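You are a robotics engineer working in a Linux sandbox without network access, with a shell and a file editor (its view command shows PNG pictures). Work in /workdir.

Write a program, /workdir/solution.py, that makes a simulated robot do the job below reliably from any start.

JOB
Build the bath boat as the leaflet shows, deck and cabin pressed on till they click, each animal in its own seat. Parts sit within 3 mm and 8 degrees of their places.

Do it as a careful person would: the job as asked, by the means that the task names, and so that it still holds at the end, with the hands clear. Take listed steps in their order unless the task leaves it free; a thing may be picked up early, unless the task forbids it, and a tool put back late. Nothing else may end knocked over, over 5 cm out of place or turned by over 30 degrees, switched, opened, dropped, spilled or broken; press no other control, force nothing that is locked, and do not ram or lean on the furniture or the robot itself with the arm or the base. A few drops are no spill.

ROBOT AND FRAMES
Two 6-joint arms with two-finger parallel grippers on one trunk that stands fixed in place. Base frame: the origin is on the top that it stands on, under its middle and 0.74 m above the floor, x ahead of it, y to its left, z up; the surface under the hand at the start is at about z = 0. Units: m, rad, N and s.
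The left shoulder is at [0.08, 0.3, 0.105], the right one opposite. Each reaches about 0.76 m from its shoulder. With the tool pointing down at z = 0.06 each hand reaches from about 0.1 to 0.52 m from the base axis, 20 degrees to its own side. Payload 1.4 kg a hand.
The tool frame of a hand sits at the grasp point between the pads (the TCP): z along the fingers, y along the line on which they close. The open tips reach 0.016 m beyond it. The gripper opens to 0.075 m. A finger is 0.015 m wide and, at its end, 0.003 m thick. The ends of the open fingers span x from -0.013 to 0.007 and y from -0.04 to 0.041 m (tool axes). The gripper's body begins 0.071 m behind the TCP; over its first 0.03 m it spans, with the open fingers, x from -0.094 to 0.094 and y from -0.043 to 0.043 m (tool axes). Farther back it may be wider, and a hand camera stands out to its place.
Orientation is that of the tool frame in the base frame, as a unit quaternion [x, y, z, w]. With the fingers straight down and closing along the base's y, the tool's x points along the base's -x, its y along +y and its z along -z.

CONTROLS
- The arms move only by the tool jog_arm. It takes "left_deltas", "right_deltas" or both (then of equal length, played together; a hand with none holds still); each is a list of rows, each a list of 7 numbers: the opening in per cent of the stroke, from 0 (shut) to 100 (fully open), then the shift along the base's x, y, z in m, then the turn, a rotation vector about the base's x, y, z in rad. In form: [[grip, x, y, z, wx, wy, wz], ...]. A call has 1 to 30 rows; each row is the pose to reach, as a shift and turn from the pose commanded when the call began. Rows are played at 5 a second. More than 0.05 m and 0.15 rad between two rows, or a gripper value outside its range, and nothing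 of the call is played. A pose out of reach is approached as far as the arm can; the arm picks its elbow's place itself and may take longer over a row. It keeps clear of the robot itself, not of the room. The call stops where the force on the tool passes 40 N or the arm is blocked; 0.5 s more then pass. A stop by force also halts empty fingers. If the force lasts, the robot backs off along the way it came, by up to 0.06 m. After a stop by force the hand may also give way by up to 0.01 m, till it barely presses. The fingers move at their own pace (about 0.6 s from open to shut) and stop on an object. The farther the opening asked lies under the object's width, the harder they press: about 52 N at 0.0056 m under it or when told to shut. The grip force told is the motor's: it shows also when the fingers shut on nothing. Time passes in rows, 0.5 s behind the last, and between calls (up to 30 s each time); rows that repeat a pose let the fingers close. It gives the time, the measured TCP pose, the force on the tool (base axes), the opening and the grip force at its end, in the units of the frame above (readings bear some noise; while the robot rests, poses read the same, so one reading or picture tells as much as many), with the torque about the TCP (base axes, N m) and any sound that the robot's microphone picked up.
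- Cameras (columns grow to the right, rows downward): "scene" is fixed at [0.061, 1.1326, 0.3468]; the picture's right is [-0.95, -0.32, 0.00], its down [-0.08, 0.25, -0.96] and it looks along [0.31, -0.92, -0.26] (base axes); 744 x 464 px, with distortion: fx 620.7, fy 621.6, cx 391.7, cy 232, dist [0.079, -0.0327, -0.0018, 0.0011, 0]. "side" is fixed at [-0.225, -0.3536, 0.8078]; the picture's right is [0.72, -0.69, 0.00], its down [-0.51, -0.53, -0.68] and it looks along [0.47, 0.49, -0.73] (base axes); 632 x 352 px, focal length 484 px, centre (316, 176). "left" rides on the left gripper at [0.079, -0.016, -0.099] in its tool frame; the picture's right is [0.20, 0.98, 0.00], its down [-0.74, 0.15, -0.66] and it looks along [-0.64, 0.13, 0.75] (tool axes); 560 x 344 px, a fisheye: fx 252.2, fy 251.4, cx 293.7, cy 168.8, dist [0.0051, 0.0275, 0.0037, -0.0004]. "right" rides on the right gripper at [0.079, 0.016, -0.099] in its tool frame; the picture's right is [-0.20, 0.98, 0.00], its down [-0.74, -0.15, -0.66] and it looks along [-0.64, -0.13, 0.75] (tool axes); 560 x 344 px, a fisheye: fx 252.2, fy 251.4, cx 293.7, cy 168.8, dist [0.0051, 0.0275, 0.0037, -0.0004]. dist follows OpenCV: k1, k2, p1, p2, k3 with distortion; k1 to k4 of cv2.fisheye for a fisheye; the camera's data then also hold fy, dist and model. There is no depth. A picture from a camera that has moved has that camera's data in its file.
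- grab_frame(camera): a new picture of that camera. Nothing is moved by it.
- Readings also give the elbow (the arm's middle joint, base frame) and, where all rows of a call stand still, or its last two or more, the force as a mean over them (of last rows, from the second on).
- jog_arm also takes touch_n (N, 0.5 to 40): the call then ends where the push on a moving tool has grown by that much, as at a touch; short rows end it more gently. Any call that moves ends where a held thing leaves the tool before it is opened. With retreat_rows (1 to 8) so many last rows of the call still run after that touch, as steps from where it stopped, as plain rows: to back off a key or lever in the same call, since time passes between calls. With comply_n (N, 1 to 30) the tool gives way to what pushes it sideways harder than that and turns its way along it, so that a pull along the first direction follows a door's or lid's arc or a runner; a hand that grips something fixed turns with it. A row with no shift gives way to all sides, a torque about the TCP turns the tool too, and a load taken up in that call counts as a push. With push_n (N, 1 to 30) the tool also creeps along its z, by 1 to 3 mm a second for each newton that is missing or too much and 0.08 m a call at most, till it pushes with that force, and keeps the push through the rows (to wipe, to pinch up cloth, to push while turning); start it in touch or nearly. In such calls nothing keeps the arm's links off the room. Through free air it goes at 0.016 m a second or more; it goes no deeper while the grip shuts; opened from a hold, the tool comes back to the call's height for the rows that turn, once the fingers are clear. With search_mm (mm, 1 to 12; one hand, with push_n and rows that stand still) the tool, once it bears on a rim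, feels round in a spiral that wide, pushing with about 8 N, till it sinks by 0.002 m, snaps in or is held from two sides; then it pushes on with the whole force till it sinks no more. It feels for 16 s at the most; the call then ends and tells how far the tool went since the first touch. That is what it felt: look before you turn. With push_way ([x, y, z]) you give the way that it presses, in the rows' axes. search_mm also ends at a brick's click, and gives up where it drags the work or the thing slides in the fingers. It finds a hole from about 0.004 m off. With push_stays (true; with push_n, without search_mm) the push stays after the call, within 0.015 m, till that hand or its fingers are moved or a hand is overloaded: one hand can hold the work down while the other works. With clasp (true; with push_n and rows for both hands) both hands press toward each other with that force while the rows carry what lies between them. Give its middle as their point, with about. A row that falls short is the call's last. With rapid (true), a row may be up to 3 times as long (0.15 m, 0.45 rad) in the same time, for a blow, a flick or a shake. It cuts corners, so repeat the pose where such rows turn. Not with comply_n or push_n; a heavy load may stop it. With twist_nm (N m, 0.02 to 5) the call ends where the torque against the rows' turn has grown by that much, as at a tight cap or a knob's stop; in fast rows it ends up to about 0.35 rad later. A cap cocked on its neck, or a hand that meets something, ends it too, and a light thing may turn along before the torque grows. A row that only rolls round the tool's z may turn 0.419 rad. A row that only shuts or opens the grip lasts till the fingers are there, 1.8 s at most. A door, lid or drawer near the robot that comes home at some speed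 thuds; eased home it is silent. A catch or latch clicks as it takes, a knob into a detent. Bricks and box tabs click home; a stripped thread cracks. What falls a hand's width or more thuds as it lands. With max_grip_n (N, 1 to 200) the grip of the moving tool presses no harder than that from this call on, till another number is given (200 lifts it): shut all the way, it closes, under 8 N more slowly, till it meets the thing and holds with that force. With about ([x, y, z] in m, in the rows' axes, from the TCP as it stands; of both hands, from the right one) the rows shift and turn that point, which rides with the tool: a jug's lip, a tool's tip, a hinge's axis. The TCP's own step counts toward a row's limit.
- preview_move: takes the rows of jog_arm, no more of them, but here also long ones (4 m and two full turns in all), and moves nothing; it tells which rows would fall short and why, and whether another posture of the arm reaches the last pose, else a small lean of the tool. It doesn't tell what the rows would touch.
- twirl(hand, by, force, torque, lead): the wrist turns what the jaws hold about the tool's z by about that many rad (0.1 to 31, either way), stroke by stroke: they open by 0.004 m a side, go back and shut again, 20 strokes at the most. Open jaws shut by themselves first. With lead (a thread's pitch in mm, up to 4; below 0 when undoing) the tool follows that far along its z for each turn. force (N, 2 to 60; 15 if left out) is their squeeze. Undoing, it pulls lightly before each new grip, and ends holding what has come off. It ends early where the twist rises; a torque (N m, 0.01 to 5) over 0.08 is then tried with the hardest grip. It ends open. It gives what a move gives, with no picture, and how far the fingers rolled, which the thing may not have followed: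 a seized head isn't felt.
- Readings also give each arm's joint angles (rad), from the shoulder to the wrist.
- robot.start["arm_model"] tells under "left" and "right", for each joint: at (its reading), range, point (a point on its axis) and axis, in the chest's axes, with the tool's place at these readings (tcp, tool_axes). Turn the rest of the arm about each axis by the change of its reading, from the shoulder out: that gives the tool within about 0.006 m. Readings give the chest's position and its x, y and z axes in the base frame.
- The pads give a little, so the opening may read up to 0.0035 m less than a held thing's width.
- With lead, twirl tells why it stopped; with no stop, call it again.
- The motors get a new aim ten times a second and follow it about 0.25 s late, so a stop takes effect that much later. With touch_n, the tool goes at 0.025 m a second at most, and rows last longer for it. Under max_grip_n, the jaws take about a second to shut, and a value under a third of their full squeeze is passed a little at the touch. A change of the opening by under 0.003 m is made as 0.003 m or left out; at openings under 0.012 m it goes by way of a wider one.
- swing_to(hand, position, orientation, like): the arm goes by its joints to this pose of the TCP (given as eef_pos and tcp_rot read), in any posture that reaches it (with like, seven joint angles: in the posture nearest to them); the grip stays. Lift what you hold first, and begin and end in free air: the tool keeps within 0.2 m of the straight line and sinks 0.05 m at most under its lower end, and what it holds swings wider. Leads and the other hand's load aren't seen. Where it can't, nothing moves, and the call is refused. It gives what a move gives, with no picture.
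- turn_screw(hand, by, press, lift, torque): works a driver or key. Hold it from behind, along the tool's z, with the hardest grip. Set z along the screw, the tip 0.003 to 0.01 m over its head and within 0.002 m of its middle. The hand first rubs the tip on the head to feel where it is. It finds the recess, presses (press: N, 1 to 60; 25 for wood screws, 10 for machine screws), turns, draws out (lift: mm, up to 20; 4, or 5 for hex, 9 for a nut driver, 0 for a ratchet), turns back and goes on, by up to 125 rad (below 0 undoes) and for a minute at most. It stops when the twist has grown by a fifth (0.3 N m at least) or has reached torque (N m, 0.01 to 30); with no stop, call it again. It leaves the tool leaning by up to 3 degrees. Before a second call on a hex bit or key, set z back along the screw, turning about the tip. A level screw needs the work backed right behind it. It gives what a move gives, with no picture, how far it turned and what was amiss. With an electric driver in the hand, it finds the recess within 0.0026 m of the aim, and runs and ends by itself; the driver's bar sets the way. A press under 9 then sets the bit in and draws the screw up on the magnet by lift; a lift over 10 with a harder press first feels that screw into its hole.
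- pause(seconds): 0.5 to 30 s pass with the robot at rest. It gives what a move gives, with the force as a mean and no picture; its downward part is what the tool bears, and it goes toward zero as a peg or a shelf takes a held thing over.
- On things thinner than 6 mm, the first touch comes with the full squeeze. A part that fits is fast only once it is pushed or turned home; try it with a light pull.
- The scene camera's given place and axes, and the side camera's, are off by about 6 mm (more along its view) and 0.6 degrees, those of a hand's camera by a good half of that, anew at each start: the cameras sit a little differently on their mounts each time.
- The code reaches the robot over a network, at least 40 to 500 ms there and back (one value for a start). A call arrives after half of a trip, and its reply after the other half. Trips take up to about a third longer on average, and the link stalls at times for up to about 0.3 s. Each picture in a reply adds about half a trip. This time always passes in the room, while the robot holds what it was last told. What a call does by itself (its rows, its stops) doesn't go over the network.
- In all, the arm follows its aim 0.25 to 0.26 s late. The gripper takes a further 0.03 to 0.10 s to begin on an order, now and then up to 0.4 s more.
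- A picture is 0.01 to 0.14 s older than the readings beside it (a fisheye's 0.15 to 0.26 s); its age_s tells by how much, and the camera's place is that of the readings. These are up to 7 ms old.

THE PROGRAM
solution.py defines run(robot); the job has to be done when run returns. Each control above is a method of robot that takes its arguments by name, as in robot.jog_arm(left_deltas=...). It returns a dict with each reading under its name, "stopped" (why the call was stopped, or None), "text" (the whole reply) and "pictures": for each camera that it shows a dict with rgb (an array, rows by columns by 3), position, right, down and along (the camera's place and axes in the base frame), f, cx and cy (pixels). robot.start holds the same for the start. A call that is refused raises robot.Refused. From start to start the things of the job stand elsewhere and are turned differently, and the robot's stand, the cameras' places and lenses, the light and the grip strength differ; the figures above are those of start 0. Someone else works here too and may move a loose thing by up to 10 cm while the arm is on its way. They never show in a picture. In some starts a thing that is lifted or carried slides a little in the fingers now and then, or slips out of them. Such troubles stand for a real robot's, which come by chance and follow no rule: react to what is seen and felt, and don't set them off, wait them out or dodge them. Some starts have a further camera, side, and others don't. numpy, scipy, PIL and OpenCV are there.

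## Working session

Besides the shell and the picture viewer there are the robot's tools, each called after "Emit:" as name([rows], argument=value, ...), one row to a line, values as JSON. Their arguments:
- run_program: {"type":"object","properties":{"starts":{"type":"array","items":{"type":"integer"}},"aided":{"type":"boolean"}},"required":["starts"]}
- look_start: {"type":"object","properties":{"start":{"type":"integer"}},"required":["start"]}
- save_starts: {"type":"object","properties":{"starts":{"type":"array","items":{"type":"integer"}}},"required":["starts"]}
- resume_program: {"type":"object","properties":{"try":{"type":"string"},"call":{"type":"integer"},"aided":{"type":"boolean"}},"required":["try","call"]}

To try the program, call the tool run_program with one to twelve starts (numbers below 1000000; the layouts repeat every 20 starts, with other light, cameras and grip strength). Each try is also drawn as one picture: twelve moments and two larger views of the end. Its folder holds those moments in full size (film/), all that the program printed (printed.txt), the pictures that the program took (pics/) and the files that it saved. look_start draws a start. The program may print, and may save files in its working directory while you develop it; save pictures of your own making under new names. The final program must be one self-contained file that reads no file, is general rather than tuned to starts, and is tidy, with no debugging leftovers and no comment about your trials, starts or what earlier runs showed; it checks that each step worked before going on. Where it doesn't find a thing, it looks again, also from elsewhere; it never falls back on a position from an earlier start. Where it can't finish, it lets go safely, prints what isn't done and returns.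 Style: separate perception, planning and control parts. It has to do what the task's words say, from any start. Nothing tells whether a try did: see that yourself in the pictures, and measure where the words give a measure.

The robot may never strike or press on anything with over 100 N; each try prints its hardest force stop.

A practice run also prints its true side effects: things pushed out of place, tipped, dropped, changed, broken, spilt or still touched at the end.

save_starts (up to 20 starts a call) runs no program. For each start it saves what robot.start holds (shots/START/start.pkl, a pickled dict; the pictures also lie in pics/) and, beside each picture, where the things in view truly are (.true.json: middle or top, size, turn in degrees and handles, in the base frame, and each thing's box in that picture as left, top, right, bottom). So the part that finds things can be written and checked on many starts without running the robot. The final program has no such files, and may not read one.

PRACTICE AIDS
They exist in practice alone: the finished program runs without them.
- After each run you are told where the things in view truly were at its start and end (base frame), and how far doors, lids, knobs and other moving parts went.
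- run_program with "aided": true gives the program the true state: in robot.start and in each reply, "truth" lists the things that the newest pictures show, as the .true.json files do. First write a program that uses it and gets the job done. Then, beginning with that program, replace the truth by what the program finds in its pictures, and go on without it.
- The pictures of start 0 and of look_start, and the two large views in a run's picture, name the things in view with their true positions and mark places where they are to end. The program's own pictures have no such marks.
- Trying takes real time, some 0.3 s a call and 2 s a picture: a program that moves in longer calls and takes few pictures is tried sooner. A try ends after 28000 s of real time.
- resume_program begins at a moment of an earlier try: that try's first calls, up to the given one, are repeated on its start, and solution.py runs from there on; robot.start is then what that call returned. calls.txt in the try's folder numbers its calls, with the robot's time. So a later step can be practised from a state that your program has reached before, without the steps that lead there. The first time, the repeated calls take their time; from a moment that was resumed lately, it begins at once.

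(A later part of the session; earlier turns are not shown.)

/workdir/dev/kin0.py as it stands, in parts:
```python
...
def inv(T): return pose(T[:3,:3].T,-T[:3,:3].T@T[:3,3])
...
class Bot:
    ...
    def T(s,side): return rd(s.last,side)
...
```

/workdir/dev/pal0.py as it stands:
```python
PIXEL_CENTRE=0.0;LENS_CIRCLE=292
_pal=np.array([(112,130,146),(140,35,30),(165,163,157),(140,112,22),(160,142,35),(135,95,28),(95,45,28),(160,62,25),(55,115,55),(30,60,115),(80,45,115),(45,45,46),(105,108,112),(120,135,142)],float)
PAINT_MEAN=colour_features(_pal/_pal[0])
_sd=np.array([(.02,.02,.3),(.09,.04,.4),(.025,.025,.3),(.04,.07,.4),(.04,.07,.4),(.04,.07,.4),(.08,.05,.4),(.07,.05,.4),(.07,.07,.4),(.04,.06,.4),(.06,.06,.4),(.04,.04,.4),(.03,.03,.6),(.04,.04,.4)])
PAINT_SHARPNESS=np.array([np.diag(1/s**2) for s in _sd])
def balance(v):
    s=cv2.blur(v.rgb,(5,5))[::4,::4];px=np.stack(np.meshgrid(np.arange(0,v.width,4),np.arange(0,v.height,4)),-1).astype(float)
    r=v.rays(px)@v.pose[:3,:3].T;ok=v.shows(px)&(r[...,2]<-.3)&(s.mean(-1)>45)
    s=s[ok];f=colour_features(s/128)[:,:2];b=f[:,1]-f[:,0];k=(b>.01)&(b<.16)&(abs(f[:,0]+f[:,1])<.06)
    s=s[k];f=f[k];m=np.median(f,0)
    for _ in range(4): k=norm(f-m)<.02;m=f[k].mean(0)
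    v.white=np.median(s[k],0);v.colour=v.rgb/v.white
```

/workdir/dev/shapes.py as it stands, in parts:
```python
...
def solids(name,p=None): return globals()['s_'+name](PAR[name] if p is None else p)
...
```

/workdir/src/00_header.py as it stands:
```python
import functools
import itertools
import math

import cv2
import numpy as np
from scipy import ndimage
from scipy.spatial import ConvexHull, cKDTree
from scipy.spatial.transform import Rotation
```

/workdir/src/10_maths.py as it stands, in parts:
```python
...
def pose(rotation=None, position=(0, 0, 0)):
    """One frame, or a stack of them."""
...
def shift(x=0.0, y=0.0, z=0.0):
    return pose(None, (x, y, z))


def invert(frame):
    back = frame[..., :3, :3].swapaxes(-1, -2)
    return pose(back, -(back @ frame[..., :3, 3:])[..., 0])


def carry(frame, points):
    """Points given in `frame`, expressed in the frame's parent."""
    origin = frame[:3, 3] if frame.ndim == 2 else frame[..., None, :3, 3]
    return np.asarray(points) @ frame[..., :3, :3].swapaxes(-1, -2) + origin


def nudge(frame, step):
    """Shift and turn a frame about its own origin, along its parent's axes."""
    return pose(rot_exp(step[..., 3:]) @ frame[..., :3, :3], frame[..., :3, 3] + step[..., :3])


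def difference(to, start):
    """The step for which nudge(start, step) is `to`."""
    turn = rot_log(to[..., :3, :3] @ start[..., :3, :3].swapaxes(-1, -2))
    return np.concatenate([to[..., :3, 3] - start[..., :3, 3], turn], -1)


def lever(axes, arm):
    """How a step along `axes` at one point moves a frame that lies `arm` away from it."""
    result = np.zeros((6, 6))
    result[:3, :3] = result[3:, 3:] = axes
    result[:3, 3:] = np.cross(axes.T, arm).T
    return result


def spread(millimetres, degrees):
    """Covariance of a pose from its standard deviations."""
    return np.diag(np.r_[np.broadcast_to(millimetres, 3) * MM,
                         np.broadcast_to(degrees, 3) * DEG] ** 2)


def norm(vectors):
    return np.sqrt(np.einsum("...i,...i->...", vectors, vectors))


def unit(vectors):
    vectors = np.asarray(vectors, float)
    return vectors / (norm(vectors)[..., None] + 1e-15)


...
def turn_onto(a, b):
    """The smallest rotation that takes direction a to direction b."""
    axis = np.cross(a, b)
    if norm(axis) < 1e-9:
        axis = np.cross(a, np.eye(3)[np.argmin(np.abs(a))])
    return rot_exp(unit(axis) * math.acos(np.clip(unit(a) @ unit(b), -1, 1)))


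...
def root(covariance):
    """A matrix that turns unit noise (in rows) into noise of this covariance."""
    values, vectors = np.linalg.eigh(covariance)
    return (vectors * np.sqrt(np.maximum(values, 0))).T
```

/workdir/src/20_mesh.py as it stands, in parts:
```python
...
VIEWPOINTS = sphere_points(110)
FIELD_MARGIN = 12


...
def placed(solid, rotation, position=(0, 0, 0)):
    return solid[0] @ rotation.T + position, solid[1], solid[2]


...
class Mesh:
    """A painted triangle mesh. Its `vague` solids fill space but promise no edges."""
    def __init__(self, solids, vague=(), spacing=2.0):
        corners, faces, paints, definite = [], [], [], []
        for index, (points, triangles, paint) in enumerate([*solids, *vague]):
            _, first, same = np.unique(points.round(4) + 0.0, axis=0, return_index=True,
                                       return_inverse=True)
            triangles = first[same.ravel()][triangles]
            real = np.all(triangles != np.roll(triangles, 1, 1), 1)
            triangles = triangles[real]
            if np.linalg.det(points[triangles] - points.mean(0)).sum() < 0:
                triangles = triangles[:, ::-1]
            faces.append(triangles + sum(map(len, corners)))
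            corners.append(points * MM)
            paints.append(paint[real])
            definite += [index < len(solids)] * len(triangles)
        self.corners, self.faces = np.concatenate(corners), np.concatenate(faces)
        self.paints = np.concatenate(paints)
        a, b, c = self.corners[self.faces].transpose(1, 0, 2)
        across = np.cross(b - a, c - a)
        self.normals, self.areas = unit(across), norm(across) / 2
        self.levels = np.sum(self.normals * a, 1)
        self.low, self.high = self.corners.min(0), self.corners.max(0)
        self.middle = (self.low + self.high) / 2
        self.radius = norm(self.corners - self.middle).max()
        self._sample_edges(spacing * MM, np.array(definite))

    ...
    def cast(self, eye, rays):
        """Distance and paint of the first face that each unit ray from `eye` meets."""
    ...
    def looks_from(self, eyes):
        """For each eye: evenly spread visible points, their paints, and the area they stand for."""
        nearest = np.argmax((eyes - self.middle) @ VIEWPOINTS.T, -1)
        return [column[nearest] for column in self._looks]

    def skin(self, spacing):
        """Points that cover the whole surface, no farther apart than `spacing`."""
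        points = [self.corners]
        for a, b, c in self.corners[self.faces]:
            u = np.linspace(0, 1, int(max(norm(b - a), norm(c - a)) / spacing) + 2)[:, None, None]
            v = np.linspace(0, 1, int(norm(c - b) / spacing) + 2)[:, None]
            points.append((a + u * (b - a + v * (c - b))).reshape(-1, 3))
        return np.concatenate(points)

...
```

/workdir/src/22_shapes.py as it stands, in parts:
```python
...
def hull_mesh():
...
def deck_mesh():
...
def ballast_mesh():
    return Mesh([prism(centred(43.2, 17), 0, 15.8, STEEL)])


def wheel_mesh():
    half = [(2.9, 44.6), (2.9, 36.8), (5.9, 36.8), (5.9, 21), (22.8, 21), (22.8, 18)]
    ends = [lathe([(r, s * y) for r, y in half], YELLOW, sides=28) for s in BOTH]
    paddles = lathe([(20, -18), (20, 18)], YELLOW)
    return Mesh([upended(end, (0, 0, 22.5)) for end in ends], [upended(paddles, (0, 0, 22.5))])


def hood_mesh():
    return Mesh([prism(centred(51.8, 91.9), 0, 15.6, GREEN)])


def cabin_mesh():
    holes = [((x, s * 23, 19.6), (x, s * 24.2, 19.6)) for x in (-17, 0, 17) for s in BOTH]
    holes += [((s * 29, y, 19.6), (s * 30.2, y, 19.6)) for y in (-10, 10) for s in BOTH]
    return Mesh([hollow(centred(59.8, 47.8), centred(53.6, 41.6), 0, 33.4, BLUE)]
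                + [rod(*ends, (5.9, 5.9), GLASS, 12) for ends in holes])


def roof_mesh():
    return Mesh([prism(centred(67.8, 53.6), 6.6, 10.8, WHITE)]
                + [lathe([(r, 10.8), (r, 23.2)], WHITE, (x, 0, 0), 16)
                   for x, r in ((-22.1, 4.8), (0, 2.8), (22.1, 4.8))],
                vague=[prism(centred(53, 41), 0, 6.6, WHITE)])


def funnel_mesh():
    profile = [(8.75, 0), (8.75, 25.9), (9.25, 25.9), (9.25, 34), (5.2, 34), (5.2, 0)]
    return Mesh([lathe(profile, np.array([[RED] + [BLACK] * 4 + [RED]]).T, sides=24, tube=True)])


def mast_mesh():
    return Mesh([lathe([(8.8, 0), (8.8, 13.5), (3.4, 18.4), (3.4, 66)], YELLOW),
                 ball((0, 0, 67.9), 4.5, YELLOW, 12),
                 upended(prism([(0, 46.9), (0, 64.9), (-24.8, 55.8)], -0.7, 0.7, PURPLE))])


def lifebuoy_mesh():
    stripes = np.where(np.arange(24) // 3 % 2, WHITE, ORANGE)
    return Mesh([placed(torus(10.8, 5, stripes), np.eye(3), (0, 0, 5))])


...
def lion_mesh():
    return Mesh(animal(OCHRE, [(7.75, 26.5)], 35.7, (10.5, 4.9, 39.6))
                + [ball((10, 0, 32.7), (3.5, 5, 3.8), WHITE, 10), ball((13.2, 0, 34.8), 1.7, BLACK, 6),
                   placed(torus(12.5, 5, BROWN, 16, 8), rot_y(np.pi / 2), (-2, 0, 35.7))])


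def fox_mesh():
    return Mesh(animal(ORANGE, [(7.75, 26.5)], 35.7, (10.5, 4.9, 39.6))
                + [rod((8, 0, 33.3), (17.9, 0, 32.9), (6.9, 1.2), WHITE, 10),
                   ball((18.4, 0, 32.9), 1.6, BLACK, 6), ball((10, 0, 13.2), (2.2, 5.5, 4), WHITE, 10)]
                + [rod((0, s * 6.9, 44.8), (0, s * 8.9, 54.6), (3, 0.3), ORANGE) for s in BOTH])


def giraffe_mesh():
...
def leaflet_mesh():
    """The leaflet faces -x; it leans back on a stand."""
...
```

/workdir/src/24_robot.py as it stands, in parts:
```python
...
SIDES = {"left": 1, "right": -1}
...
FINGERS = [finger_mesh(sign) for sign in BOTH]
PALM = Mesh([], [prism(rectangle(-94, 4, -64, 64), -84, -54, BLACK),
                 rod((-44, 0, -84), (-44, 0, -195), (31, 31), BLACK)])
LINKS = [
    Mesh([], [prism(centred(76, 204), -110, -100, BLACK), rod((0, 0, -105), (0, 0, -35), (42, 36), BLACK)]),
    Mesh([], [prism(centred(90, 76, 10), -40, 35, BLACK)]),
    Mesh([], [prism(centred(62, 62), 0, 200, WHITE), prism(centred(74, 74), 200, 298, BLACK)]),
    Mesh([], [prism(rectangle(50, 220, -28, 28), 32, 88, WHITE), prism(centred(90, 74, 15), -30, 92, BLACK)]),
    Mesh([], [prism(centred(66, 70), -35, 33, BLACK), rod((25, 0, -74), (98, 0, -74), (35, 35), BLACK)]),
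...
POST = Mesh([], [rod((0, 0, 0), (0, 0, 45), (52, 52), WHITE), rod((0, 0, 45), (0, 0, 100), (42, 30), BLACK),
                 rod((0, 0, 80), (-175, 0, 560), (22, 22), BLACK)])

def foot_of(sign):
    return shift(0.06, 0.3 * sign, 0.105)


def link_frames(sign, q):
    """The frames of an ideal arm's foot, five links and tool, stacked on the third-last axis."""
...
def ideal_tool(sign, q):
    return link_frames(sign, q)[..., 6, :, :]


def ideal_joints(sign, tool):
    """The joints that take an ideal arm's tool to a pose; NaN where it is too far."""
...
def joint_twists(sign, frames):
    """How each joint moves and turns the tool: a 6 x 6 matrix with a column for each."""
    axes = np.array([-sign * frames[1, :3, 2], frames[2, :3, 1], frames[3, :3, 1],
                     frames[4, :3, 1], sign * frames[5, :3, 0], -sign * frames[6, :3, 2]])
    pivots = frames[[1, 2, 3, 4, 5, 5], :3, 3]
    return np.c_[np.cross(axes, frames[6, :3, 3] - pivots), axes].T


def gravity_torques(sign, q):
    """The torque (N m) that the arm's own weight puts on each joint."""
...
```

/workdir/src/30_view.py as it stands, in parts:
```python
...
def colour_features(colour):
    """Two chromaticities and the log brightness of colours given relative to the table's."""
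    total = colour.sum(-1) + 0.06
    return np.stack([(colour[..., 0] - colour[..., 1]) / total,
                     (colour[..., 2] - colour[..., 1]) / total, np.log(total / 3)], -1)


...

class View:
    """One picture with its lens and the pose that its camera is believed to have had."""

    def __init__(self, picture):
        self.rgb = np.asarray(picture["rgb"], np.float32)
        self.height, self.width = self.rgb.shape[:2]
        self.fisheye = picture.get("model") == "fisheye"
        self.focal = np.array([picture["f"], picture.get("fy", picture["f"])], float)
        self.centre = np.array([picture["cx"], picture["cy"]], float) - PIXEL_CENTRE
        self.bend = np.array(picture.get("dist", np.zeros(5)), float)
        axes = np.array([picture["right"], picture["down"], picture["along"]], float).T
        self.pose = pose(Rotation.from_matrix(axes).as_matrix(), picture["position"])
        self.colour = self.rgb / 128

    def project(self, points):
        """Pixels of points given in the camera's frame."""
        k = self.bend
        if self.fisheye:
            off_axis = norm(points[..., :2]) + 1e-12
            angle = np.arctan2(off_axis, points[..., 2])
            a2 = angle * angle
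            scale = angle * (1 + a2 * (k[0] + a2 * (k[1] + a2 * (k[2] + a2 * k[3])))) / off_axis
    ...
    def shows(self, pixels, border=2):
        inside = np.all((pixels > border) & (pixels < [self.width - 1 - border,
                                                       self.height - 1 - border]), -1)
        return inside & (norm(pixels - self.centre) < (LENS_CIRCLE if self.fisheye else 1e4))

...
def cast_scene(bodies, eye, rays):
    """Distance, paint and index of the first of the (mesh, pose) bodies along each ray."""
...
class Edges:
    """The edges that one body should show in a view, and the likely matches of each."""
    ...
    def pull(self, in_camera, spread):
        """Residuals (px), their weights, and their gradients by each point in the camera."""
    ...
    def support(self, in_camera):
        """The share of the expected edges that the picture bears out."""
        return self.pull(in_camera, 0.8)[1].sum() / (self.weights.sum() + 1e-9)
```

```bash
cd /workdir && cat > src/32_belief.py <<'EOF'
# ======================================================================================
# Perception: what is believed about the robot and the things
# ======================================================================================


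class Belief:
    """One Gaussian over the errors of all its members: an error-state Kalman filter."""

    def __init__(self):
        self.cov = np.zeros((0, 0))
        self.members = []

    def enrol(self, member, cov):
        start = len(self.cov)
        self.cov = block_diag(self.cov, cov)
        self.members.append(member)
        return slice(start, len(self.cov))

    def restate(self, span, jacobian, noise):
        """Make one member's error a function of all errors, plus fresh noise."""
        change = np.eye(len(self.cov))
        change[span] = jacobian
        self.cov = change @ self.cov @ change.T
        self.cov[span, span] += noise

    def doubt(self, jacobian):
        return jacobian @ self.cov @ jacobian.T

    def update(self, jacobian, information, pull):
        """Take in a measurement, given by its information and its weighted residual."""
        link = self.cov @ jacobian.T
        gain = link @ np.linalg.inv(np.eye(len(pull)) + information @ jacobian @ link)
        step = gain @ pull
        self.cov = self.cov - gain @ information @ link.T
        self.cov = (self.cov + self.cov.T) / 2
        for member in self.members:
            member.correct(step[member.span])


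class Node:
    """An uncertain frame, fixed in the room or riding on a parent."""

    def __init__(self, belief, parent, local, cov):
        self.belief, self.parent, self.local = belief, parent, local
        self.span = belief.enrol(self, cov)

    @property
    def frame(self):
        return self.local if self.parent is None else self.parent.frame @ self.local

    def correct(self, step):
        self.local = nudge(self.local, step)

    def jacobian(self):
        """How the frame moves in the room with each error of the belief."""
        result, axes = np.zeros((6, len(self.belief.cov))), np.eye(3)
        if self.parent is not None:
            axes = self.parent.frame[:3, :3]
            result = lever(np.eye(3), axes @ self.local[:3, 3]) @ self.parent.jacobian()
        result[:, self.span] += lever(axes, np.zeros(3))
        return result

    def jacobian_against(self, other):
        """How the frame seems to move, in the room's axes, while another is taken as fixed."""
        if other is None:
            return self.jacobian()
        arm = self.frame[:3, 3] - other.frame[:3, 3]
        return self.jacobian() - lever(np.eye(3), arm) @ other.jacobian()

    def put(self, parent, local, cov):
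        """Start afresh at a new place."""
        self.parent, self.local = parent, local
        self.belief.restate(self.span, 0, cov)

    def hand_to(self, parent, noise):
        """Ride on another parent from now on, without moving."""
        above = np.eye(4) if parent is None else parent.frame
        jacobian = lever(above[:3, :3].T, np.zeros(3)) @ self.jacobian_against(parent)
        self.belief.restate(self.span, jacobian, noise)
        self.parent, self.local = parent, invert(above) @ self.frame

    def loosen(self, noise):
        """Allow for a movement whose covariance is given in the room's axes."""
        axes = np.eye(3) if self.parent is None else self.parent.frame[:3, :3]
        back = lever(axes.T, np.zeros(3))
        self.belief.cov[self.span, self.span] += back @ noise @ back.T

    def constrain(self, other, step, cov):
        """Take in that the frame lies `step` from where it is believed to, as seen from another."""
        information = np.linalg.inv(cov)
        self.belief.update(self.jacobian_against(other), information, information @ step)


class ArmModel:
    """Where an arm truly is for given motor readings; its frame is that of the tool.

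    Its errors are the foot's pose, each joint's zero, each joint's yield under the arm's weight,
    and a slop of the tool that changes with the posture.
    """

    FOOT, ZERO, YIELD, SLOP = (slice(6 * k, 6 * k + 6) for k in range(4))
    USUAL = np.r_[10, 0, -3, 0, -15, 0, 0, 7, 0, 45, 0, 0, 0, 0.8, 0, 10, 14, 0, np.zeros(6)] / 1000
    DOUBT = np.r_[10, 6, 5, 10, 15, 10, 10, 12, 12, 40, 35, 50, 0, 1, 1, 5, 6, 0,
                  0.5, 0.5, 0.5, 2.5, 2.5, 2.5] / 1000
    BACKLASH = np.array([-3.2, -1.2, -0.2, -0.6, -0.9, -0.9]) / 1000

    def __init__(self, belief, side, joints, width):
        self.belief, self.side, self.sign = belief, side, SIDES[side]
        self.errors = self.USUAL.copy()
        self.span = belief.enrol(self, np.diag(self.DOUBT ** 2))
        self.joints, self.drive, self.width = joints, np.zeros(6), width
        self.held = None
        self.correct(0)

    def correct(self, step):
        self.errors = self.errors + step
        self.foot = nudge(shift(*foot_of(self.sign)[:2, 3]), self.errors[self.FOOT])
        self.placing = self.foot @ shift(*-foot_of(self.sign)[:2, 3])
        self.torques = gravity_torques(self.sign, self.joints)
        self.bend = self.bend_at(self.torques, self.drive)
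        self.links = self.placing @ link_frames(self.sign, self.joints + self.bend)
        self.frame = nudge(self.links[6], self.errors[self.SLOP])

    def bend_at(self, torques, drive):
        return self.errors[self.ZERO] + self.errors[self.YIELD] * torques + self.BACKLASH * drive

    def jacobian(self):
        twists = joint_twists(self.sign, self.links)
        result = np.zeros((6, len(self.belief.cov)))
        result[:, self.span] = np.c_[lever(np.eye(3), self.frame[:3, 3] - self.foot[:3, 3]),
                                     twists, twists * self.torques, np.eye(6)]
        return result

    def read(self, joints, drive):
        """Take new readings, with the way in which each motor is being driven (-1 to 1)."""
        kept = math.exp(-norm(joints - self.joints) / 0.5 - norm(drive - self.drive) / 25)
        slop = slice(self.span.stop - 6, self.span.stop)
        self.belief.restate(slop, kept * np.eye(len(self.belief.cov))[slop],
                            (1 - kept ** 2) * np.diag(self.DOUBT[self.SLOP] ** 2))
        self.errors[self.SLOP] *= kept
        self.joints, self.drive = joints, drive
        self.correct(0)

    def links_at(self, joints):
        """The true frames of the links and the tool for other readings, or a stack of them."""
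        return self.placing @ link_frames(self.sign, joints + self.bend)

    def joints_for(self, tool):
        """The readings at which the tool has a pose, or a stack of them; NaN out of reach."""
        joints = ideal_joints(self.sign, invert(self.placing) @ tool) - self.bend
        return np.where(np.all((joints > JOINT_LOW) & (joints < JOINT_HIGH), -1)[..., None],
                        joints, np.nan)

    def fine_joints_for(self, tool, drive):
        """The same for one pose, with the yield and the backlash that the arm will have there."""
        bare = nudge(tool, -self.errors[self.SLOP])
        true = ideal_joints(self.sign, invert(self.placing) @ bare)
        return true - self.bend_at(gravity_torques(self.sign, true - self.bend), drive)

EOF
python3 - <<'EOF'
s=open('/workdir/src/00_header.py').read()
s=s.replace("from scipy import ndimage\n","from scipy import ndimage\nfrom scipy.linalg import block_diag\n")
open('/workdir/src/00_header.py','w').write(s)
EOF
cat > src/34_fit.py <<'EOF'
# ======================================================================================
# Perception: fitting a model to a picture
# ======================================================================================

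RANDOM = np.random.default_rng(0)


class Backdrop:
    """What the bodies that are already known hide or account for in a view."""

    STRIDE = 3

    def __init__(self, view, bodies):
        self.view = view
        columns, rows = (np.arange(1, n + 1, self.STRIDE) for n in (view.width, view.height))
        self.pixels = np.minimum(np.stack(np.meshgrid(columns, rows), -1),
                                 (view.width - 1, view.height - 1))
        self.rays = view.rays(self.pixels) @ view.pose[:3, :3].T
        self.depth = np.where(view.shows(self.pixels), np.inf, 0)
        self.taken = np.zeros(self.depth.shape, bool)
        self.add(bodies)

    def add(self, bodies):
        depth, paint, _ = (a.reshape(self.depth.shape) for a in cast_scene(
            bodies, self.view.pose[:3, 3], self.rays.reshape(-1, 3)))
        self.depth = np.minimum(self.depth, depth)
        self.taken |= np.isfinite(depth)
        for each in np.unique(paint[np.isfinite(depth)]):
            alike = self.view.gains(each, self.pixels) > 0
            self.taken |= ndimage.binary_dilation(paint == each, iterations=2) & alike

    def gains(self, mesh, frames):
        """For poses of a mesh: how well each of its points matches, which show, and their area."""
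        in_camera = invert(self.view.pose) @ frames
        points, paints, area = mesh.looks_from(invert(in_camera)[:, :3, 3])
        points = carry(in_camera, points)
        distance = norm(points)
        pixels = np.clip(self.view.project(points) + 0.5, 0, self.pixels[-1, -1]).astype(np.intp)
        cell = pixels[..., 1] // self.STRIDE, pixels[..., 0] // self.STRIDE
        shown = self.depth[cell] > distance - 4 * MM
        gain = self.view.gains(paints, pixels)
        gain = np.where(self.taken[cell], np.minimum(gain, 0), gain)
        return gain, shown, area[:, None] * (self.view.focal[0] / distance) ** 2 / gain.shape[1]

    def scores(self, mesh, frames, unseen=0.0):
        """How many more pixels speak for each pose than against it."""
        gain, shown, area = self.gains(mesh, frames)
        return np.sum(np.where(shown, gain, unseen) * area, 1)


def anneal(score, starts, noise, rounds=9, crowd=160):
    """Climb from poses to the best-scoring ones, by random steps that shrink."""
    frames, scores = starts, score(starts)
    for scale in 0.68 ** np.arange(rounds):
        best = np.argsort(-scores)[:max(3, round(24 * scale))]
        frames, scores = frames[best], scores[best]
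        steps = scale * RANDOM.standard_normal((crowd, 6)) * (RANDOM.random((crowd, 6)) < 0.7)
        tried = nudge(frames[np.arange(crowd) % len(frames)], steps @ noise)
        frames, scores = np.concatenate([frames, tried]), np.r_[scores, score(tried)]
    return frames[np.argmax(scores)], scores.max()


class Fit:
    """The pose at which a view shows a mesh, given a prior pose and covariance and other bodies."""

    def __init__(self, view, others, mesh, frame, prior, guess=None):
        self.view, self.others, self.mesh, self.start, self.prior = view, others, mesh, frame, prior
        self.frame = frame if guess is None else guess
        self.scale = view.focal[0] / max(norm(carry(frame, mesh.middle) - view.pose[:3, 3]), 0.1)
        blur = self.scale * math.sqrt(np.trace(prior[:3, :3]) / 2
                                      + np.trace(prior[3:, 3:]) * mesh.radius ** 2 / 3)
        if guess is None and blur > 3:
            self._search()
        for reach in (5, 3, 2) if blur > 1.5 else (3.5, 2):
            self._follow_edges(reach)
        self._judge()

    def _search(self):
        backdrop = Backdrop(self.view, self.others)
        sharpness = np.linalg.inv(self.prior + spread(0.2, 0.1))
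        size = backdrop.gains(self.mesh, self.start[None])[2].sum()

        def score(frames):
            steps = difference(frames, self.start)
            return (backdrop.scores(self.mesh, frames) / size
                    - 0.01 * np.sum(steps @ sharpness * steps, 1))

        noise = root(self.prior)
        starts = nudge(self.start, 1.4 * RANDOM.standard_normal((500, 6)) @ noise)
        self.frame, _ = anneal(score, starts, 0.6 * noise)

    def _follow_edges(self, reach):
        edges = Edges(self.view, self.others + [(self.mesh, self.frame)], len(self.others), reach)
        to_camera, axes = invert(self.view.pose), self.view.pose[:3, :3]
        error = math.hypot(0.3, 0.15 * MM * self.scale)
        for tolerance in np.geomspace(0.6 * reach, 0.7, 5):
            residuals, weights, slopes, _ = edges.pull(to_camera @ self.frame, tolerance)
            slopes = slopes @ axes.T
            rows = np.c_[slopes, np.cross(edges.points @ self.frame[:3, :3].T, slopes)]
            weights = weights / (1 + weights.sum() / 60) / error ** 2
            self.information = rows.T * weights @ rows
            self.pull = (rows.T @ (weights * residuals)
                         + self.information @ difference(self.frame, self.start))
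            self.step = self.prior @ np.linalg.solve(np.eye(6) + self.information @ self.prior, self.pull)
            self.frame = nudge(self.start, self.step)
        self.edges = edges
        self.outline, self.support = 4 * edges.weights.sum(), edges.support(to_camera @ self.frame)

    def _judge(self):
        """How much of the mesh shows, over how many pixels, and how well their colours agree."""
        eye = self.view.pose[:3, 3]
        points, _, area = self.mesh.looks_from(carry(invert(self.frame), eye))
        points = carry(self.frame, points)
        pixels, rays = self.view.pixels(points), unit(points - eye)
        _, paint, owner = cast_scene([(self.mesh, self.frame)] + self.others, eye, rays)
        shown = (owner == 0) & self.view.shows(pixels)
        gain = self.view.gains(paint[shown], (pixels[shown] + 0.5).astype(np.intp))
        self.shown, self.fill = shown.mean(), gain.sum() / max(shown.sum(), 1)
        self.size = self.shown * area * self.scale ** 2
        self.surprise = self.step @ np.linalg.solve(self.prior + spread(0.1, 0.05), self.step)

    def measurement(self):
        """Information and pull, no surer than the models are exact."""
        damping = np.linalg.inv(np.eye(6) + self.information @ spread(0.12, 0.08))
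        return damping @ self.information, damping @ self.pull

EOF
python3 - <<'EOF'
s=open('/workdir/src/30_view.py').read()
s=s.replace('''class View:
    """One picture with''','''def paint_gains(features):
    """For each paint, how much a colour speaks for it (up to 1) or for something else (to -1)."""
    f = features.reshape(-1, 3).T.astype(np.float32)
    terms = np.r_[(f[:, None] * f).reshape(9, -1), f, np.ones_like(f[:1])]
    towards = np.einsum("pij,pj->pi", PAINT_SHARPNESS, PAINT_MEAN)
    factors = np.c_[PAINT_SHARPNESS.reshape(-1, 9), -2 * towards, np.sum(towards * PAINT_MEAN, 1)]
    tail = 1 / (1 + factors.astype(np.float32) @ terms / 5)
    height = np.sqrt(np.linalg.det(PAINT_SHARPNESS))[:, None].astype(np.float32)
    density = height * np.square(np.square(tail))
    other = density[TABLE] + ANY_COLOUR
    gains = (density - other) / (density + other)
    gains[TABLE] = (density[TABLE] - ANY_COLOUR) / other
    return gains.reshape(-1, *features.shape[:-1])


class View:
    """One picture with''')
s=s.replace('''        self.colour = self.rgb / 128
''','''        self.colour = self.rgb / 128

    @functools.cached_property
    def _gains(self):
        return paint_gains(colour_features(cv2.GaussianBlur(self.colour, (3, 3), 0.6)))

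    def gains(self, paints, pixels):
        return self._gains[paints, pixels[..., 1], pixels[..., 0]]
''')
s=s.replace(" - PIXEL_CENTRE","")
open('/workdir/src/30_view.py','w').write(s)
s=open('/workdir/dev/pal0.py').read()
s=s.replace("PIXEL_CENTRE=0.0;","ANY_COLOUR=4.0;")
open('/workdir/dev/pal0.py','w').write(s)
EOF
python3 - <<'EOF'
import sys;sys.path.insert(0,'/workdir/dev')
from common import *
from collections import Counter
print(Counter((c,p['rgb'].shape,p.get('model'),round(p['f']/20)*20) for i in range(20) for c,p in start(i)['pictures'].items()))
for i in range(0,20,4):
    p=start(i)['pictures']['left'];print(i,p['f'],p['cx'],p['cy'],p['dist'],p['position'],start(i)['left_eef_pos'])
EOF
```

```text
Counter({('right', (344, 560, 3), 'fisheye', 260): 20, ('left', (344, 560, 3), 'fisheye', 260): 20, ('scene', (464, 744, 3), 'radial', 620): 16, ('side', (352, 632, 3), None, 480): 10, ('side', (352, 632, 3), None, 440): 4, ('side', (352, 632, 3), None, 380): 2, ('scene', (464, 744, 3), 'radial', 600): 2, ('side', (352, 632, 3), None, 460): 2, ('scene', (464, 744, 3), 'radial', 520): 1, ('scene', (464, 744, 3), 'radial', 580): 1, ('side', (352, 632, 3), None, 420): 1, ('side', (352, 632, 3), None, 400): 1})
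0 252.2 293.7 168.8 [ 0.0051  0.0275  0.0037 -0.0004] [0.3201 0.2786 0.2155] [0.3979, 0.2941, 0.1156]
4 252.2 293.7 168.8 [ 0.0051  0.0275  0.0037 -0.0004] [0.3199 0.2793 0.2167] [0.3974, 0.2951, 0.1167]
8 252.2 293.7 168.8 [ 0.0051  0.0275  0.0037 -0.0004] [0.3199 0.2787 0.2164] [0.3981, 0.2942, 0.1167]
12 252.2 293.7 168.8 [ 0.0051  0.0275  0.0037 -0.0004] [0.3196 0.2792 0.2231] [0.3975, 0.2947, 0.1232]
16 252.2 293.7 168.8 [ 0.0051  0.0275  0.0037 -0.0004] [0.3199 0.2787 0.2073] [0.3974, 0.2943, 0.1071]
```

```bash
cd /workdir && python3 - <<'EOF'
s=open('src/20_mesh.py').read()
a=s.index("    @functools.cached_property\n    def _looks");b=s.index("    def skin(")
s=s[:a]+'''    @functools.cached_property
    def _looks(self):
        looks, gap = [], 2.5 * MM + 0.04 * self.radius
        for direction in VIEWPOINTS:
            axes = turn_onto(UP, direction)
            flat = (self.corners - self.middle) @ axes[:, :2]
            low, size = flat.min(0) - 2 * gap, np.ptp(flat, axis=0) + 4 * gap
            grid = low + size * (np.arange(1100)[:, None] * [0.754878, 0.569840] % 1)
            eye, rays = self.middle + direction, unit(grid @ axes[:, :2].T - direction)
            depth, paint = self.cast(eye, rays)
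            hits = np.flatnonzero(np.isfinite(depth))
            apart, nearest = cKDTree(grid[hits]).query(grid)
            beside = np.flatnonzero((apart > gap) & (apart < 2 * gap))
            chosen = np.r_[np.resize(hits, INNER_POINTS), np.resize(beside, OUTER_POINTS)]
            source = hits[nearest[chosen]]
            looks.append((eye + rays[chosen] * depth[source, None], paint[source],
                          size.prod() * len(hits) / len(rays)))
        return [np.array(column) for column in zip(*looks)]

    def looks_from(self, eyes):
        """For each eye: points on the mesh and then beside it, their paints, and its seen area."""
        nearest = np.argmax((eyes - self.middle) @ VIEWPOINTS.T, -1)
        return [column[nearest] for column in self._looks]

    @functools.cached_property
    def centre(self):
        """The centre of mass, were the mesh a thin shell."""
        return self.areas @ self.corners[self.faces].mean(1) / self.areas.sum()

    @functools.cached_property
    def rests(self):
        """Poses in which the mesh can lie on level ground; the first is upright."""
        planes = ConvexHull(self.corners - self.centre).equations
        downs, heights = planes[:, :3], -planes[:, 3]
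        lowest = np.where(downs @ downs.T > 0.95, heights, np.inf).min(1)
        rests = [np.eye(4)]
        for k in np.argsort(heights):
            tipping = np.max((self.corners - self.centre) @ unit(downs[k] + 0.1 * VIEWPOINTS).T, 0)
            steady = heights[k] < min(lowest[k], tipping.min()) + 0.3 * MM
            if steady and all(rest[2, :3] @ downs[k] > -0.87 for rest in rests):
                rests.append(pose(turn_onto(downs[k], -UP), UP * (heights[k] + downs[k] @ self.centre)))
        return np.array(rests)

'''+s[b:]
s=s.replace("FIELD_MARGIN = 12\n","INNER_POINTS, OUTER_POINTS = 96, 32\nFIELD_MARGIN = 12\n")
s=s.replace('''        corners, faces, paints, definite = [], [], [], []
''','''        self.solids, self.vague = list(solids), list(vague)
        corners, faces, paints, definite = [], [], [], []
''')
open('src/20_mesh.py','w').write(s)

s=open('src/34_fit.py').read()
a=s.index("    def gains(self, mesh, frames)");b=s.index("def anneal")
s=s[:a]+'''    def scores(self, mesh, frames, unseen=0.0):
        """How many more pixels speak for each pose of a mesh than against it."""
        in_camera = invert(self.view.pose) @ frames
        points, paints, area = mesh.looks_from(invert(in_camera)[:, :3, 3])
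        points = carry(in_camera, points)
        distance = norm(points)
        pixels = np.clip(self.view.project(points) + 0.5, 0, self.pixels[-1, -1]).astype(np.intp)
        cell = pixels[..., 1] // self.STRIDE, pixels[..., 0] // self.STRIDE
        shown = self.depth[cell] > distance - 4 * MM
        gain = self.view.gains(paints, pixels)
        gain = np.where(self.taken[cell], np.minimum(gain, 0), gain)
        area = area[:, None] * (self.view.focal[0] / distance) ** 2
        own = np.mean((np.where(shown, gain, unseen) * area)[:, :INNER_POINTS], 1)
        spill = np.mean((np.where(shown, np.maximum(gain, 0), 0) * area)[:, INNER_POINTS:], 1)
        return own - 0.8 * spill


'''+s[b:]
s=s.replace('''        size = backdrop.gains(self.mesh, self.start[None])[2].sum()
''','''        size = self.mesh.looks_from(carry(invert(self.start), self.view.pose[:3, 3]))[2] * self.scale ** 2
''')
a=s.index("    def _judge(self)");b=s.index("    def measurement")
s=s[:a]+'''    def _judge(self):
        pixels, paints, shown, self.size = sighting(self.view, self.others, self.mesh, self.frame)
        self.shown = shown[:INNER_POINTS].mean()
        inner, outer = (np.flatnonzero(shown & ((np.arange(len(shown)) < INNER_POINTS) == on))
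                        for on in (True, False))
        self.fill = self.view.gains(paints[inner], pixels[inner]).sum() / max(len(inner), 1)
        self.on_table = np.sum(self.view.gains(TABLE, pixels[outer]) > 0) / max(len(outer), 1)
        self.surprise = self.step @ np.linalg.solve(self.prior + spread(0.1, 0.05), self.step)

'''+s[b:]
s=s.replace('''class Fit:
''','''def sighting(view, others, mesh, frame):
    """A mesh's sample points in a view: pixels, paints, which of them show, and its size in pixels."""
    eye = view.pose[:3, 3]
    points, paints, area = mesh.looks_from(carry(invert(frame), eye))
    points = carry(frame, points)
    pixels, distance = view.pixels(points), norm(points - eye)
    shown = view.shows(pixels)
    if shown.any():
        _, met, owner = cast_scene([(mesh, frame)] + others, eye, unit(points - eye))
        shown[:INNER_POINTS] &= owner[:INNER_POINTS] == 0
        shown[INNER_POINTS:] &= owner[INNER_POINTS:] < 0
        paints = np.where(owner == 0, met, paints)
    size = area * np.mean((shown * (view.focal[0] / distance) ** 2)[:INNER_POINTS])
    return (pixels + 0.5).astype(np.intp), paints, shown, size


class Fit:
''')
open('src/34_fit.py','w').write(s)
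EOF
cat > src/26_job.py <<'EOF'
# ======================================================================================
# Models: the job
# ======================================================================================

ROUND = 0


@dataclasses.dataclass(eq=False)
class Design:
    """A part as the leaflet shows it. Lengths are in mm."""

    name: str
    mesh: Mesh
    base: str = None  # the part that takes it
    seat: tuple = (0, 0, 0)  # where it sits on that part
    entry: float = 0  # how far over its seat it meets that part, if it is out of line
    turns: int = 1  # in how many ways it can be turned in its seat
    clicks: bool = False


FUNNEL = funnel_mesh()
STEPS = [
    Design("hull", hull_mesh()),
    Design("ballast", ballast_mesh(), "hull", (9.1, 0, 4.1), 6, 2),
    Design("wheel", wheel_mesh(), "hull", (-107.6, 0, 7.1), 13, 2),
    Design("deck", deck_mesh(), "hull", (0, 0, 35), 5, clicks=True),
    Design("hood", hood_mesh(), "deck", (-107.1, 0, 9.3), 14, 2),
    Design("cabin", cabin_mesh(), "deck", (-38.2, 0, 9.3), 10, 2, clicks=True),
    Design("roof", roof_mesh(), "cabin", (0, 0, 26.8), 6.6, 2),
    Design("aft funnel", FUNNEL, "roof", (-22.1, 0, 10.8), 12.4, ROUND),
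    Design("fore funnel", FUNNEL, "roof", (22.1, 0, 10.8), 12.4, ROUND),
    Design("mast", mast_mesh(), "roof", (0, 0, 10.8), 12.4),
    Design("lifebuoy", lifebuoy_mesh(), "deck", (107, 0, 9.3), 16, ROUND),
    Design("lion", lion_mesh(), "deck", (*SEATS["lion"], 9.3), 6.7),
    Design("giraffe", giraffe_mesh(), "deck", (*SEATS["giraffe"], 9.3), 6.7),
    Design("fox", fox_mesh(), "deck", (*SEATS["fox"], 9.3), 6.7),
]
LEAFLET = Design("leaflet", leaflet_mesh())

EOF
sed -i 's/^import functools/import dataclasses\nimport functools/' src/00_header.py
cat > dev/load.py <<'EOF'
import os
os.environ.setdefault('OPENBLAS_NUM_THREADS','1')
import pickle,json,glob,time,sys
def _load(*files):
    for f in files: exec(compile(open(f if f[0]=='/' else '/workdir/'+f).read(),f,'exec'),globals())
_load(*sorted(glob.glob('/workdir/src/*.py')))
np.set_printoptions(precision=4,suppress=True,linewidth=170)
_load('dev/tools.py')
EOF
cat > dev/tools.py <<'EOF'
TRUE_NAME={'hull':'boat hull','ballast':'ballast weight','wheel':'paddle wheel','deck':'boat deck','hood':'wheel hood','cabin':'boat cabin','roof':'cabin roof','aft funnel':'boat funnel','fore funnel':'boat funnel','mast':'flag mast','lifebuoy':'toy lifebuoy','lion':'toy lion','giraffe':'toy giraffe','fox':'toy fox','leaflet':'boat leaflet'}
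TRUE_OFF={'mast':-8.5,'lion':1,'fox':4,'giraffe':3}
def true_frame(name,t):
    R=rot_z(np.radians(t['yaw']+(90 if name=='leaflet' else 0)))
    return pose(R,np.array([*t['centre'][:2],t['centre'][2]-t['size'][2]/2])-R[:,0]*TRUE_OFF.get(name,0)*MM)
def true_frames(things):
    out={};things=list(things)
    for n,tn in TRUE_NAME.items():
        for t in things:
            if t['name']==tn: out[n]=true_frame(n,t);things.remove(t);break
    return out
def shot_truth(i):
    T={}
    for f in glob.glob(f'/workdir/shots/{i}/pics/*.true.json'):
        for t in json.load(open(f))['things']: T[(t['name'],tuple(t['centre']))]=t
    out=true_frames([t for k,t in sorted(T.items())])
    for f in out.values(): f[2,3]=0
    return out
def shot_start(i): return pickle.load(open(f'/workdir/shots/{i}/start.pkl','rb'))
def canvas(v,scale=1):
    im=np.clip(255*(v.colour*np.array([112,130,146])/190.)**.8,0,255).astype(np.uint8)[:,:,::-1]
    return cv2.resize(im,None,fx=scale,fy=scale,interpolation=cv2.INTER_CUBIC)
def overlay(v,bodies,idx=None,scale=3):
    im=canvas(v,scale)
    for i in (range(len(bodies)) if idx is None else idx):
        e=Edges(v,bodies,i,2,most=3000);r,w,_,_=e.pull(invert(v.pose)@bodies[i][1],.8)
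        for u,ww in zip(e.pixels,w/e.weights): cv2.circle(im,tuple(((u+.5)*scale*16-8).round().astype(int)),10,(0,255,0) if ww>.3 else (255,0,255),-1,cv2.LINE_AA,4)
    return im
def tile(ims,cols):
    ims=list(ims)
    while len(ims)%cols: ims.append(ims[0]*0)
    return np.vstack([np.hstack(ims[k:k+cols]) for k in range(0,len(ims),cols)])
def show6(d): return '[%.1f %.1f %.1f | %.1f %.1f %.1f]'%(*(d[:3]/MM),*(d[3:]/DEG))
EOF
cat > src/28_palette.py <<'EOF'
ANY_COLOUR=4.0;LENS_CIRCLE=292
_pal=np.array([(112,130,146),(140,35,30),(165,163,157),(140,112,22),(160,142,35),(135,95,28),(95,45,28),(160,62,25),(55,115,55),(30,60,115),(80,45,115),(45,45,46),(105,108,112),(120,135,142)],float)
_c=_pal/_pal[0];_t=_c.sum(-1)+.06
PAINT_MEAN=np.stack([(_c[:,0]-_c[:,1])/_t,(_c[:,2]-_c[:,1])/_t,np.log(_t/3)],-1)
_sd=np.array([(.02,.02,.3),(.09,.04,.4),(.025,.025,.3),(.04,.07,.4),(.04,.07,.4),(.04,.07,.4),(.08,.05,.4),(.07,.05,.4),(.07,.07,.4),(.04,.06,.4),(.06,.06,.4),(.04,.04,.4),(.03,.03,.6),(.04,.04,.4)])
PAINT_SHARPNESS=np.array([np.diag(1/s**2) for s in _sd])
EOF
cat > src/36_world.py <<'EOF'
# ======================================================================================
# Perception: the world as the cameras show it
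# ======================================================================================

WORK_RADIUS = 0.76


def lying(millimetres, degrees):
    """The covariance of a thing that is known to stand on the table."""
    return spread((millimetres, millimetres, 0.15), (0.1, 0.1, degrees))


def joints_read(sign, angles, position):
    """The joints as read, sharpened by the finer reading of the tool's position."""
    joints = np.delete(angles, 2)
    frames = link_frames(sign, joints)
    moves = joint_twists(sign, frames)[:3]
    gap = position - frames[6, :3, 3]
    return joints + moves.T @ np.linalg.solve(moves @ moves.T + 0.02 * np.eye(3), gap)


def in_work_zone(points):
    shoulder = np.abs(points[..., :2]) * [0, 1] + points[..., :2] * [1, 0] - foot_of(1)[:2, 3]
    return (norm(shoulder) < WORK_RADIUS) & (points[..., 0] > -0.25)


def ground_points(view, rays, height):
    """Where rays meet a level plane; far away if they don't."""
    eye = view.pose[:3, 3]
    return eye + rays * ((eye[2] - height) / np.maximum(-rays[..., 2], 1e-3))[..., None]


def table_colour(view):
    """The commonest pale blue in the work zone."""
    pixels = np.stack(np.meshgrid(np.arange(0, view.width, 5), np.arange(0, view.height, 5)), -1)
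    colours = cv2.blur(view.rgb, (5, 5))[::5, ::5]
    ground = ground_points(view, view.rays(pixels) @ view.pose[:3, :3].T, 0)
    colours = colours[view.shows(pixels) & in_work_zone(ground) & (colours.mean(-1) > 45)]
    tints = colour_features(colours / 128)[:, :2]
    pale_blue = (np.abs(tints[:, 1] - tints[:, 0] - 0.085) < 0.075) & (np.abs(tints.sum(1)) < 0.07)
    colours, tints = colours[pale_blue], tints[pale_blue]
    alike = norm(tints - tints[np.argmax(cKDTree(tints).query_ball_point(tints, 0.008, return_length=True))])
    colours = colours[alike < 0.015]
    return colours.mean(0) / colours.mean() * np.percentile(colours.mean(1), 60)


class Camera(Node):
    def __init__(self, belief, picture, arm=None):
        seen_from = View(picture).pose
        if arm is None:
            super().__init__(belief, None, seen_from, spread(8, 0.7))
        else:
            self.mount = invert(ideal_tool(arm.sign, arm.joints)) @ seen_from
            super().__init__(belief, arm, self.mount, spread(3.5, 0.35))
        self.white, self.pictures = None, 0

    def develop(self, picture):
        view = View(picture)
        if self.parent is not None:
            arm = self.parent
            arm.read(ideal_joints(arm.sign, view.pose @ invert(self.mount)), arm.drive)
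        view.pose = self.frame
        if self.white is None:
            self.white = table_colour(view)
        view.colour = view.rgb / self.white
        self.pictures += 1
        return view


class Thing(Node):
    def __init__(self, belief, design):
        super().__init__(belief, None, np.eye(4), spread(0, 0))
        self.design, self.name, self.mesh = design, design.name, design.mesh
        self.found = False

    @property
    def loose(self):
        return self.found and self.parent is None

    @property
    def upright(self):
        return self.frame[2, 2] > 0.97


class World:
    """The arms, the cameras and the things, kept up to date from readings and pictures."""

    def __init__(self, start):
        self.belief = Belief()
        self.arms = {side: ArmModel(self.belief, side, self._joints(start, side), start[side + "_width"])
                     for side in SIDES}
        self.cameras = {name: Camera(self.belief, picture, self.arms.get(name))
                        for name, picture in start["pictures"].items()}
        self.parts = {design.name: Thing(self.belief, design) for design in STEPS}
        self.leaflet = Thing(self.belief, LEAFLET)

    @staticmethod
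    def _joints(reply, side):
        return joints_read(SIDES[side], reply[side + "_joint angles"], reply[side + "_eef_pos"])

    def read(self, reply, drives):
        for side, arm in self.arms.items():
            joints = self._joints(reply, side)
            arm.read(joints, np.clip((drives[side] - joints) / 0.005, -1, 1))
            arm.width = reply[side + "_width"]

    @property
    def things(self):
        return [thing for thing in (self.leaflet, *self.parts.values()) if thing.found]

    def fingers(self, arm):
        return [(mesh, arm.frame @ shift(y=sign * arm.width / 2)) for mesh, sign in zip(FINGERS, BOTH)]

    def bodies(self, without=()):
        """Every known body as a mesh with its frame."""
        bodies = [(thing.mesh, thing.frame) for thing in self.things if thing not in without]
        for arm in self.arms.values():
            bodies += [*zip(LINKS, arm.links), (PALM, arm.frame)]
            bodies += [] if arm in without else self.fingers(arm)
        return bodies + [(POST, np.eye(4))]

    def fit(self, view, camera, thing, guess=None):
        view.pose = camera.frame
        prior = self.belief.doubt(thing.jacobian_against(camera))
        return Fit(view, self.bodies([thing]), thing.mesh, thing.frame, prior, guess)

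    def accept(self, view, camera, thing, fit):
        self.belief.update(thing.jacobian_against(camera), *fit.measurement())
        view.pose = camera.frame

    def calibrate_mount(self, view, camera):
        """Find how a hand's camera sits, from the empty fingers that it shows."""
        arm = camera.parent
        gripper = gripper_mesh(round(arm.width, 4))
        jacobian = Node.jacobian_against(arm, camera)
        fit = Fit(view, self.bodies([arm]), gripper, arm.frame, self.belief.doubt(jacobian))
        if fit.support > 0.35:
            self.belief.update(jacobian, *fit.measurement())
            view.pose = camera.frame
        return fit

EOF
python3 - <<'EOF'
s=open('/workdir/src/24_robot.py').read()
s=s.replace('''def foot_of(sign):''','''@functools.lru_cache(8)
def gripper_mesh(width):
    return Mesh([placed(mesh.solids[0], np.eye(3), (0, sign * width / 2 / MM, 0))
                 for mesh, sign in zip(FINGERS, BOTH)])


def foot_of(sign):''')
open('/workdir/src/24_robot.py','w').write(s)
EOF
cat > dev/t8.py <<'EOF'
from load import *
DATA=[]
for i in range(20):
    s=shot_start(i);w=World(s);T=shot_truth(i)
    for n,f in T.items():
        t=w.leaflet if n=='leaflet' else w.parts[n];t.put(None,f,lying(.5,.6));t.found=True
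    for c,p in s['pictures'].items():
        t0=time.time();cam=w.cameras[c];v=cam.develop(p);out=''
        if cam.parent: f=w.calibrate_mount(v,cam);out+=' fingers %.2f'%f.support
        vis=[(sighting(v,w.bodies([t]),t.mesh,t.frame),t) for t in w.things if t is not w.leaflet]
        n=0;good=[]
        for (px,pa,sh,size),t in sorted(vis,key=lambda a:-a[0][3]*(a[1].name not in('deck','ballast'))):
            if size<60 or sh[:96].mean()<.3: continue
            f=w.fit(v,cam,t)
            if f.support>.3 and f.fill>0: w.accept(v,cam,t,f);n+=1;good.append(t)
            else: out+=' !%s(s%.2f f%.2f %d)'%(t.name,f.support,f.fill,f.size)
        print(i,c,v.colour.shape[0],cam.white.round(),n,out,'%.1fs'%(time.time()-t0))
        if n>=2:
            b=Backdrop(v,[]);px=np.stack(np.meshgrid(np.arange(v.width),np.arange(v.height)),-1)
            bodies=w.bodies();d,pa,ow=(a.reshape(px.shape[:2]) for a in cast_scene(bodies,v.pose[:3,3],(v.rays(px)@v.pose[:3,:3].T).reshape(-1,3)))
            F=colour_features(cv2.GaussianBlur(v.colour,(3,3),.6))
            for k,t in enumerate(w.things):
                if t in good or t.name=='ballast':
                    for q in np.unique(pa[ow==k]):
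                        m=ndimage.binary_erosion((ow==k)&(pa==q),np.ones((3,3)))
                        if m.sum(): DATA.append((i,c,t.name,q,F[m]))
            g=ground_points(v,v.rays(px)@v.pose[:3,:3].T,0);pts=np.array([t.frame[:2,3] for t in w.things if t is not w.leaflet]);E=ConvexHull(pts).equations
            m=ndimage.binary_erosion(ow<0,iterations=4)&((g[...,:2]@E[:,:2].T+E[:,2]).max(-1)<0)&v.shows(px)
            DATA.append((i,c,'table',0,F[m][::7]))
pickle.dump(DATA,open('paint.pkl','wb'))
EOF
cd dev && python3 t8.py 2>&1 | cut -c1-220 | awk 'NR<=44'
```

```text
0 scene 464 [111. 119. 118.] 13  !ballast(s0.34 f-0.15 243) 2.2s
0 right 344 [101. 114. 119.] 2  fingers 0.48 0.3s
0 left 344 [ 96. 106. 109.] 8  fingers 0.54 !ballast(s0.42 f-0.10 488) 0.3s
0 side 352 [114. 125. 125.] 13  !lifebuoy(s0.26 f0.22 89) 0.4s
1 scene 464 [112. 127. 134.] 14  0.5s
1 right 344 [113. 130. 136.] 5  fingers 0.53 !hull(s0.21 f0.81 8060) 0.4s
1 left 344 [ 90. 102. 109.] 4  fingers 0.37 !ballast(s0.50 f-0.31 219) 0.2s
1 side 352 [ 93. 108. 116.] 12  !fore funnel(s0.39 f-0.10 64) !ballast(s0.47 f-0.17 163) 0.4s
2 scene 464 [ 91. 109. 119.] 11  !ballast(s0.45 f-0.18 217) 0.4s
2 right 344 [ 88. 103. 106.] 4  fingers 0.43 0.4s
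2 left 344 [109. 121. 124.] 6  fingers 0.51 0.3s
2 side 352 [108. 117. 119.] 12  !mast(s0.29 f-0.08 89) !lifebuoy(s0.23 f-0.02 60) 0.4s
3 scene 464 [102. 112. 120.] 12  !ballast(s0.42 f-0.10 268) 0.4s
3 right 344 [ 88.  96. 104.] 5  fingers 0.50 0.3s
3 left 344 [118. 127. 132.] 6  fingers 0.56 0.3s
3 side 352 [102. 116. 126.] 13  0.4s
4 scene 464 [116. 136. 151.] 10  0.3s
4 right 344 [ 97. 110. 121.] 4  fingers 0.53 0.3s
4 left 344 [103. 119. 129.] 6  fingers 0.51 0.3s
4 side 352 [113. 127. 137.] 9  0.3s
5 scene 464 [112. 124. 130.] 12  0.4s
5 right 344 [81. 91. 94.] 2  fingers 0.57 0.3s
5 left 344 [108. 119. 124.] 7  fingers 0.59 0.4s
5 side 352 [100. 113. 121.] 11  !lifebuoy(s0.27 f0.13 63) 0.3s
6 scene 464 [ 87. 103. 113.] 13  !lifebuoy(s0.28 f0.08 77) 0.4s
6 right 344 [83. 93. 99.] 8  fingers 0.45 0.3s
6 left 344 [100. 112. 115.] 4  fingers 0.56 0.3s
6 side 352 [ 89. 103. 109.] 13  0.4s
7 scene 464 [101. 105. 118.] 10  0.4s
7 right 344 [ 95. 111. 127.] 3  fingers 0.57 !hull(s0.30 f0.53 2349) 0.3s
7 left 344 [172. 200. 222.] 5  fingers 0.67 0.3s
7 side 352 [130. 140. 148.] 6  !roof(s0.61 f-0.88 516) !lifebuoy(s0.36 f-0.24 94) !giraffe(s0.39 f-0.07 66) !mast(s0.29 f-0.41 61) !ballast(s0.33 f-0.51 117) !deck(s0.46 f-0.90 2338) 0.3s
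8 scene 464 [106. 116. 126.] 12  !fox(s0.54 f-0.01 97) 0.4s
8 right 344 [ 92. 103. 110.] 0  fingers 0.56 !ballast(s0.44 f-0.02 711) 0.2s
8 left 344 [80. 91. 96.] 3  fingers 0.66 0.3s
8 side 352 [87. 94. 99.] 10  0.3s
9 scene 464 [166. 180. 188.] 9  !roof(s0.42 f-0.91 856) !fox(s0.33 f-0.15 183) !lifebuoy(s0.30 f-0.24 106) !ballast(s0.24 f-0.51 80) !deck(s0.40 f-0.90 2014) 0.4s
9 right 344 [116. 139. 157.] 7  fingers 0.44 !lifebuoy(s0.27 f0.22 107) 0.4s
9 left 344 [141. 168. 189.] 6  fingers 0.59 0.3s
9 side 352 [100. 120. 132.] 13  !ballast(s0.63 f-0.04 72) 0.4s
10 scene 464 [ 94. 102. 103.] 14  0.4s
10 right 344 [ 95. 111. 117.] 7  fingers 0.52 0.4s
10 left 344 [66. 77. 82.] 1  fingers 0.49 0.2s
10 side 352 [ 93. 103. 106.] 7  !ballast(s0.43 f-0.29 66) 0.2s
```

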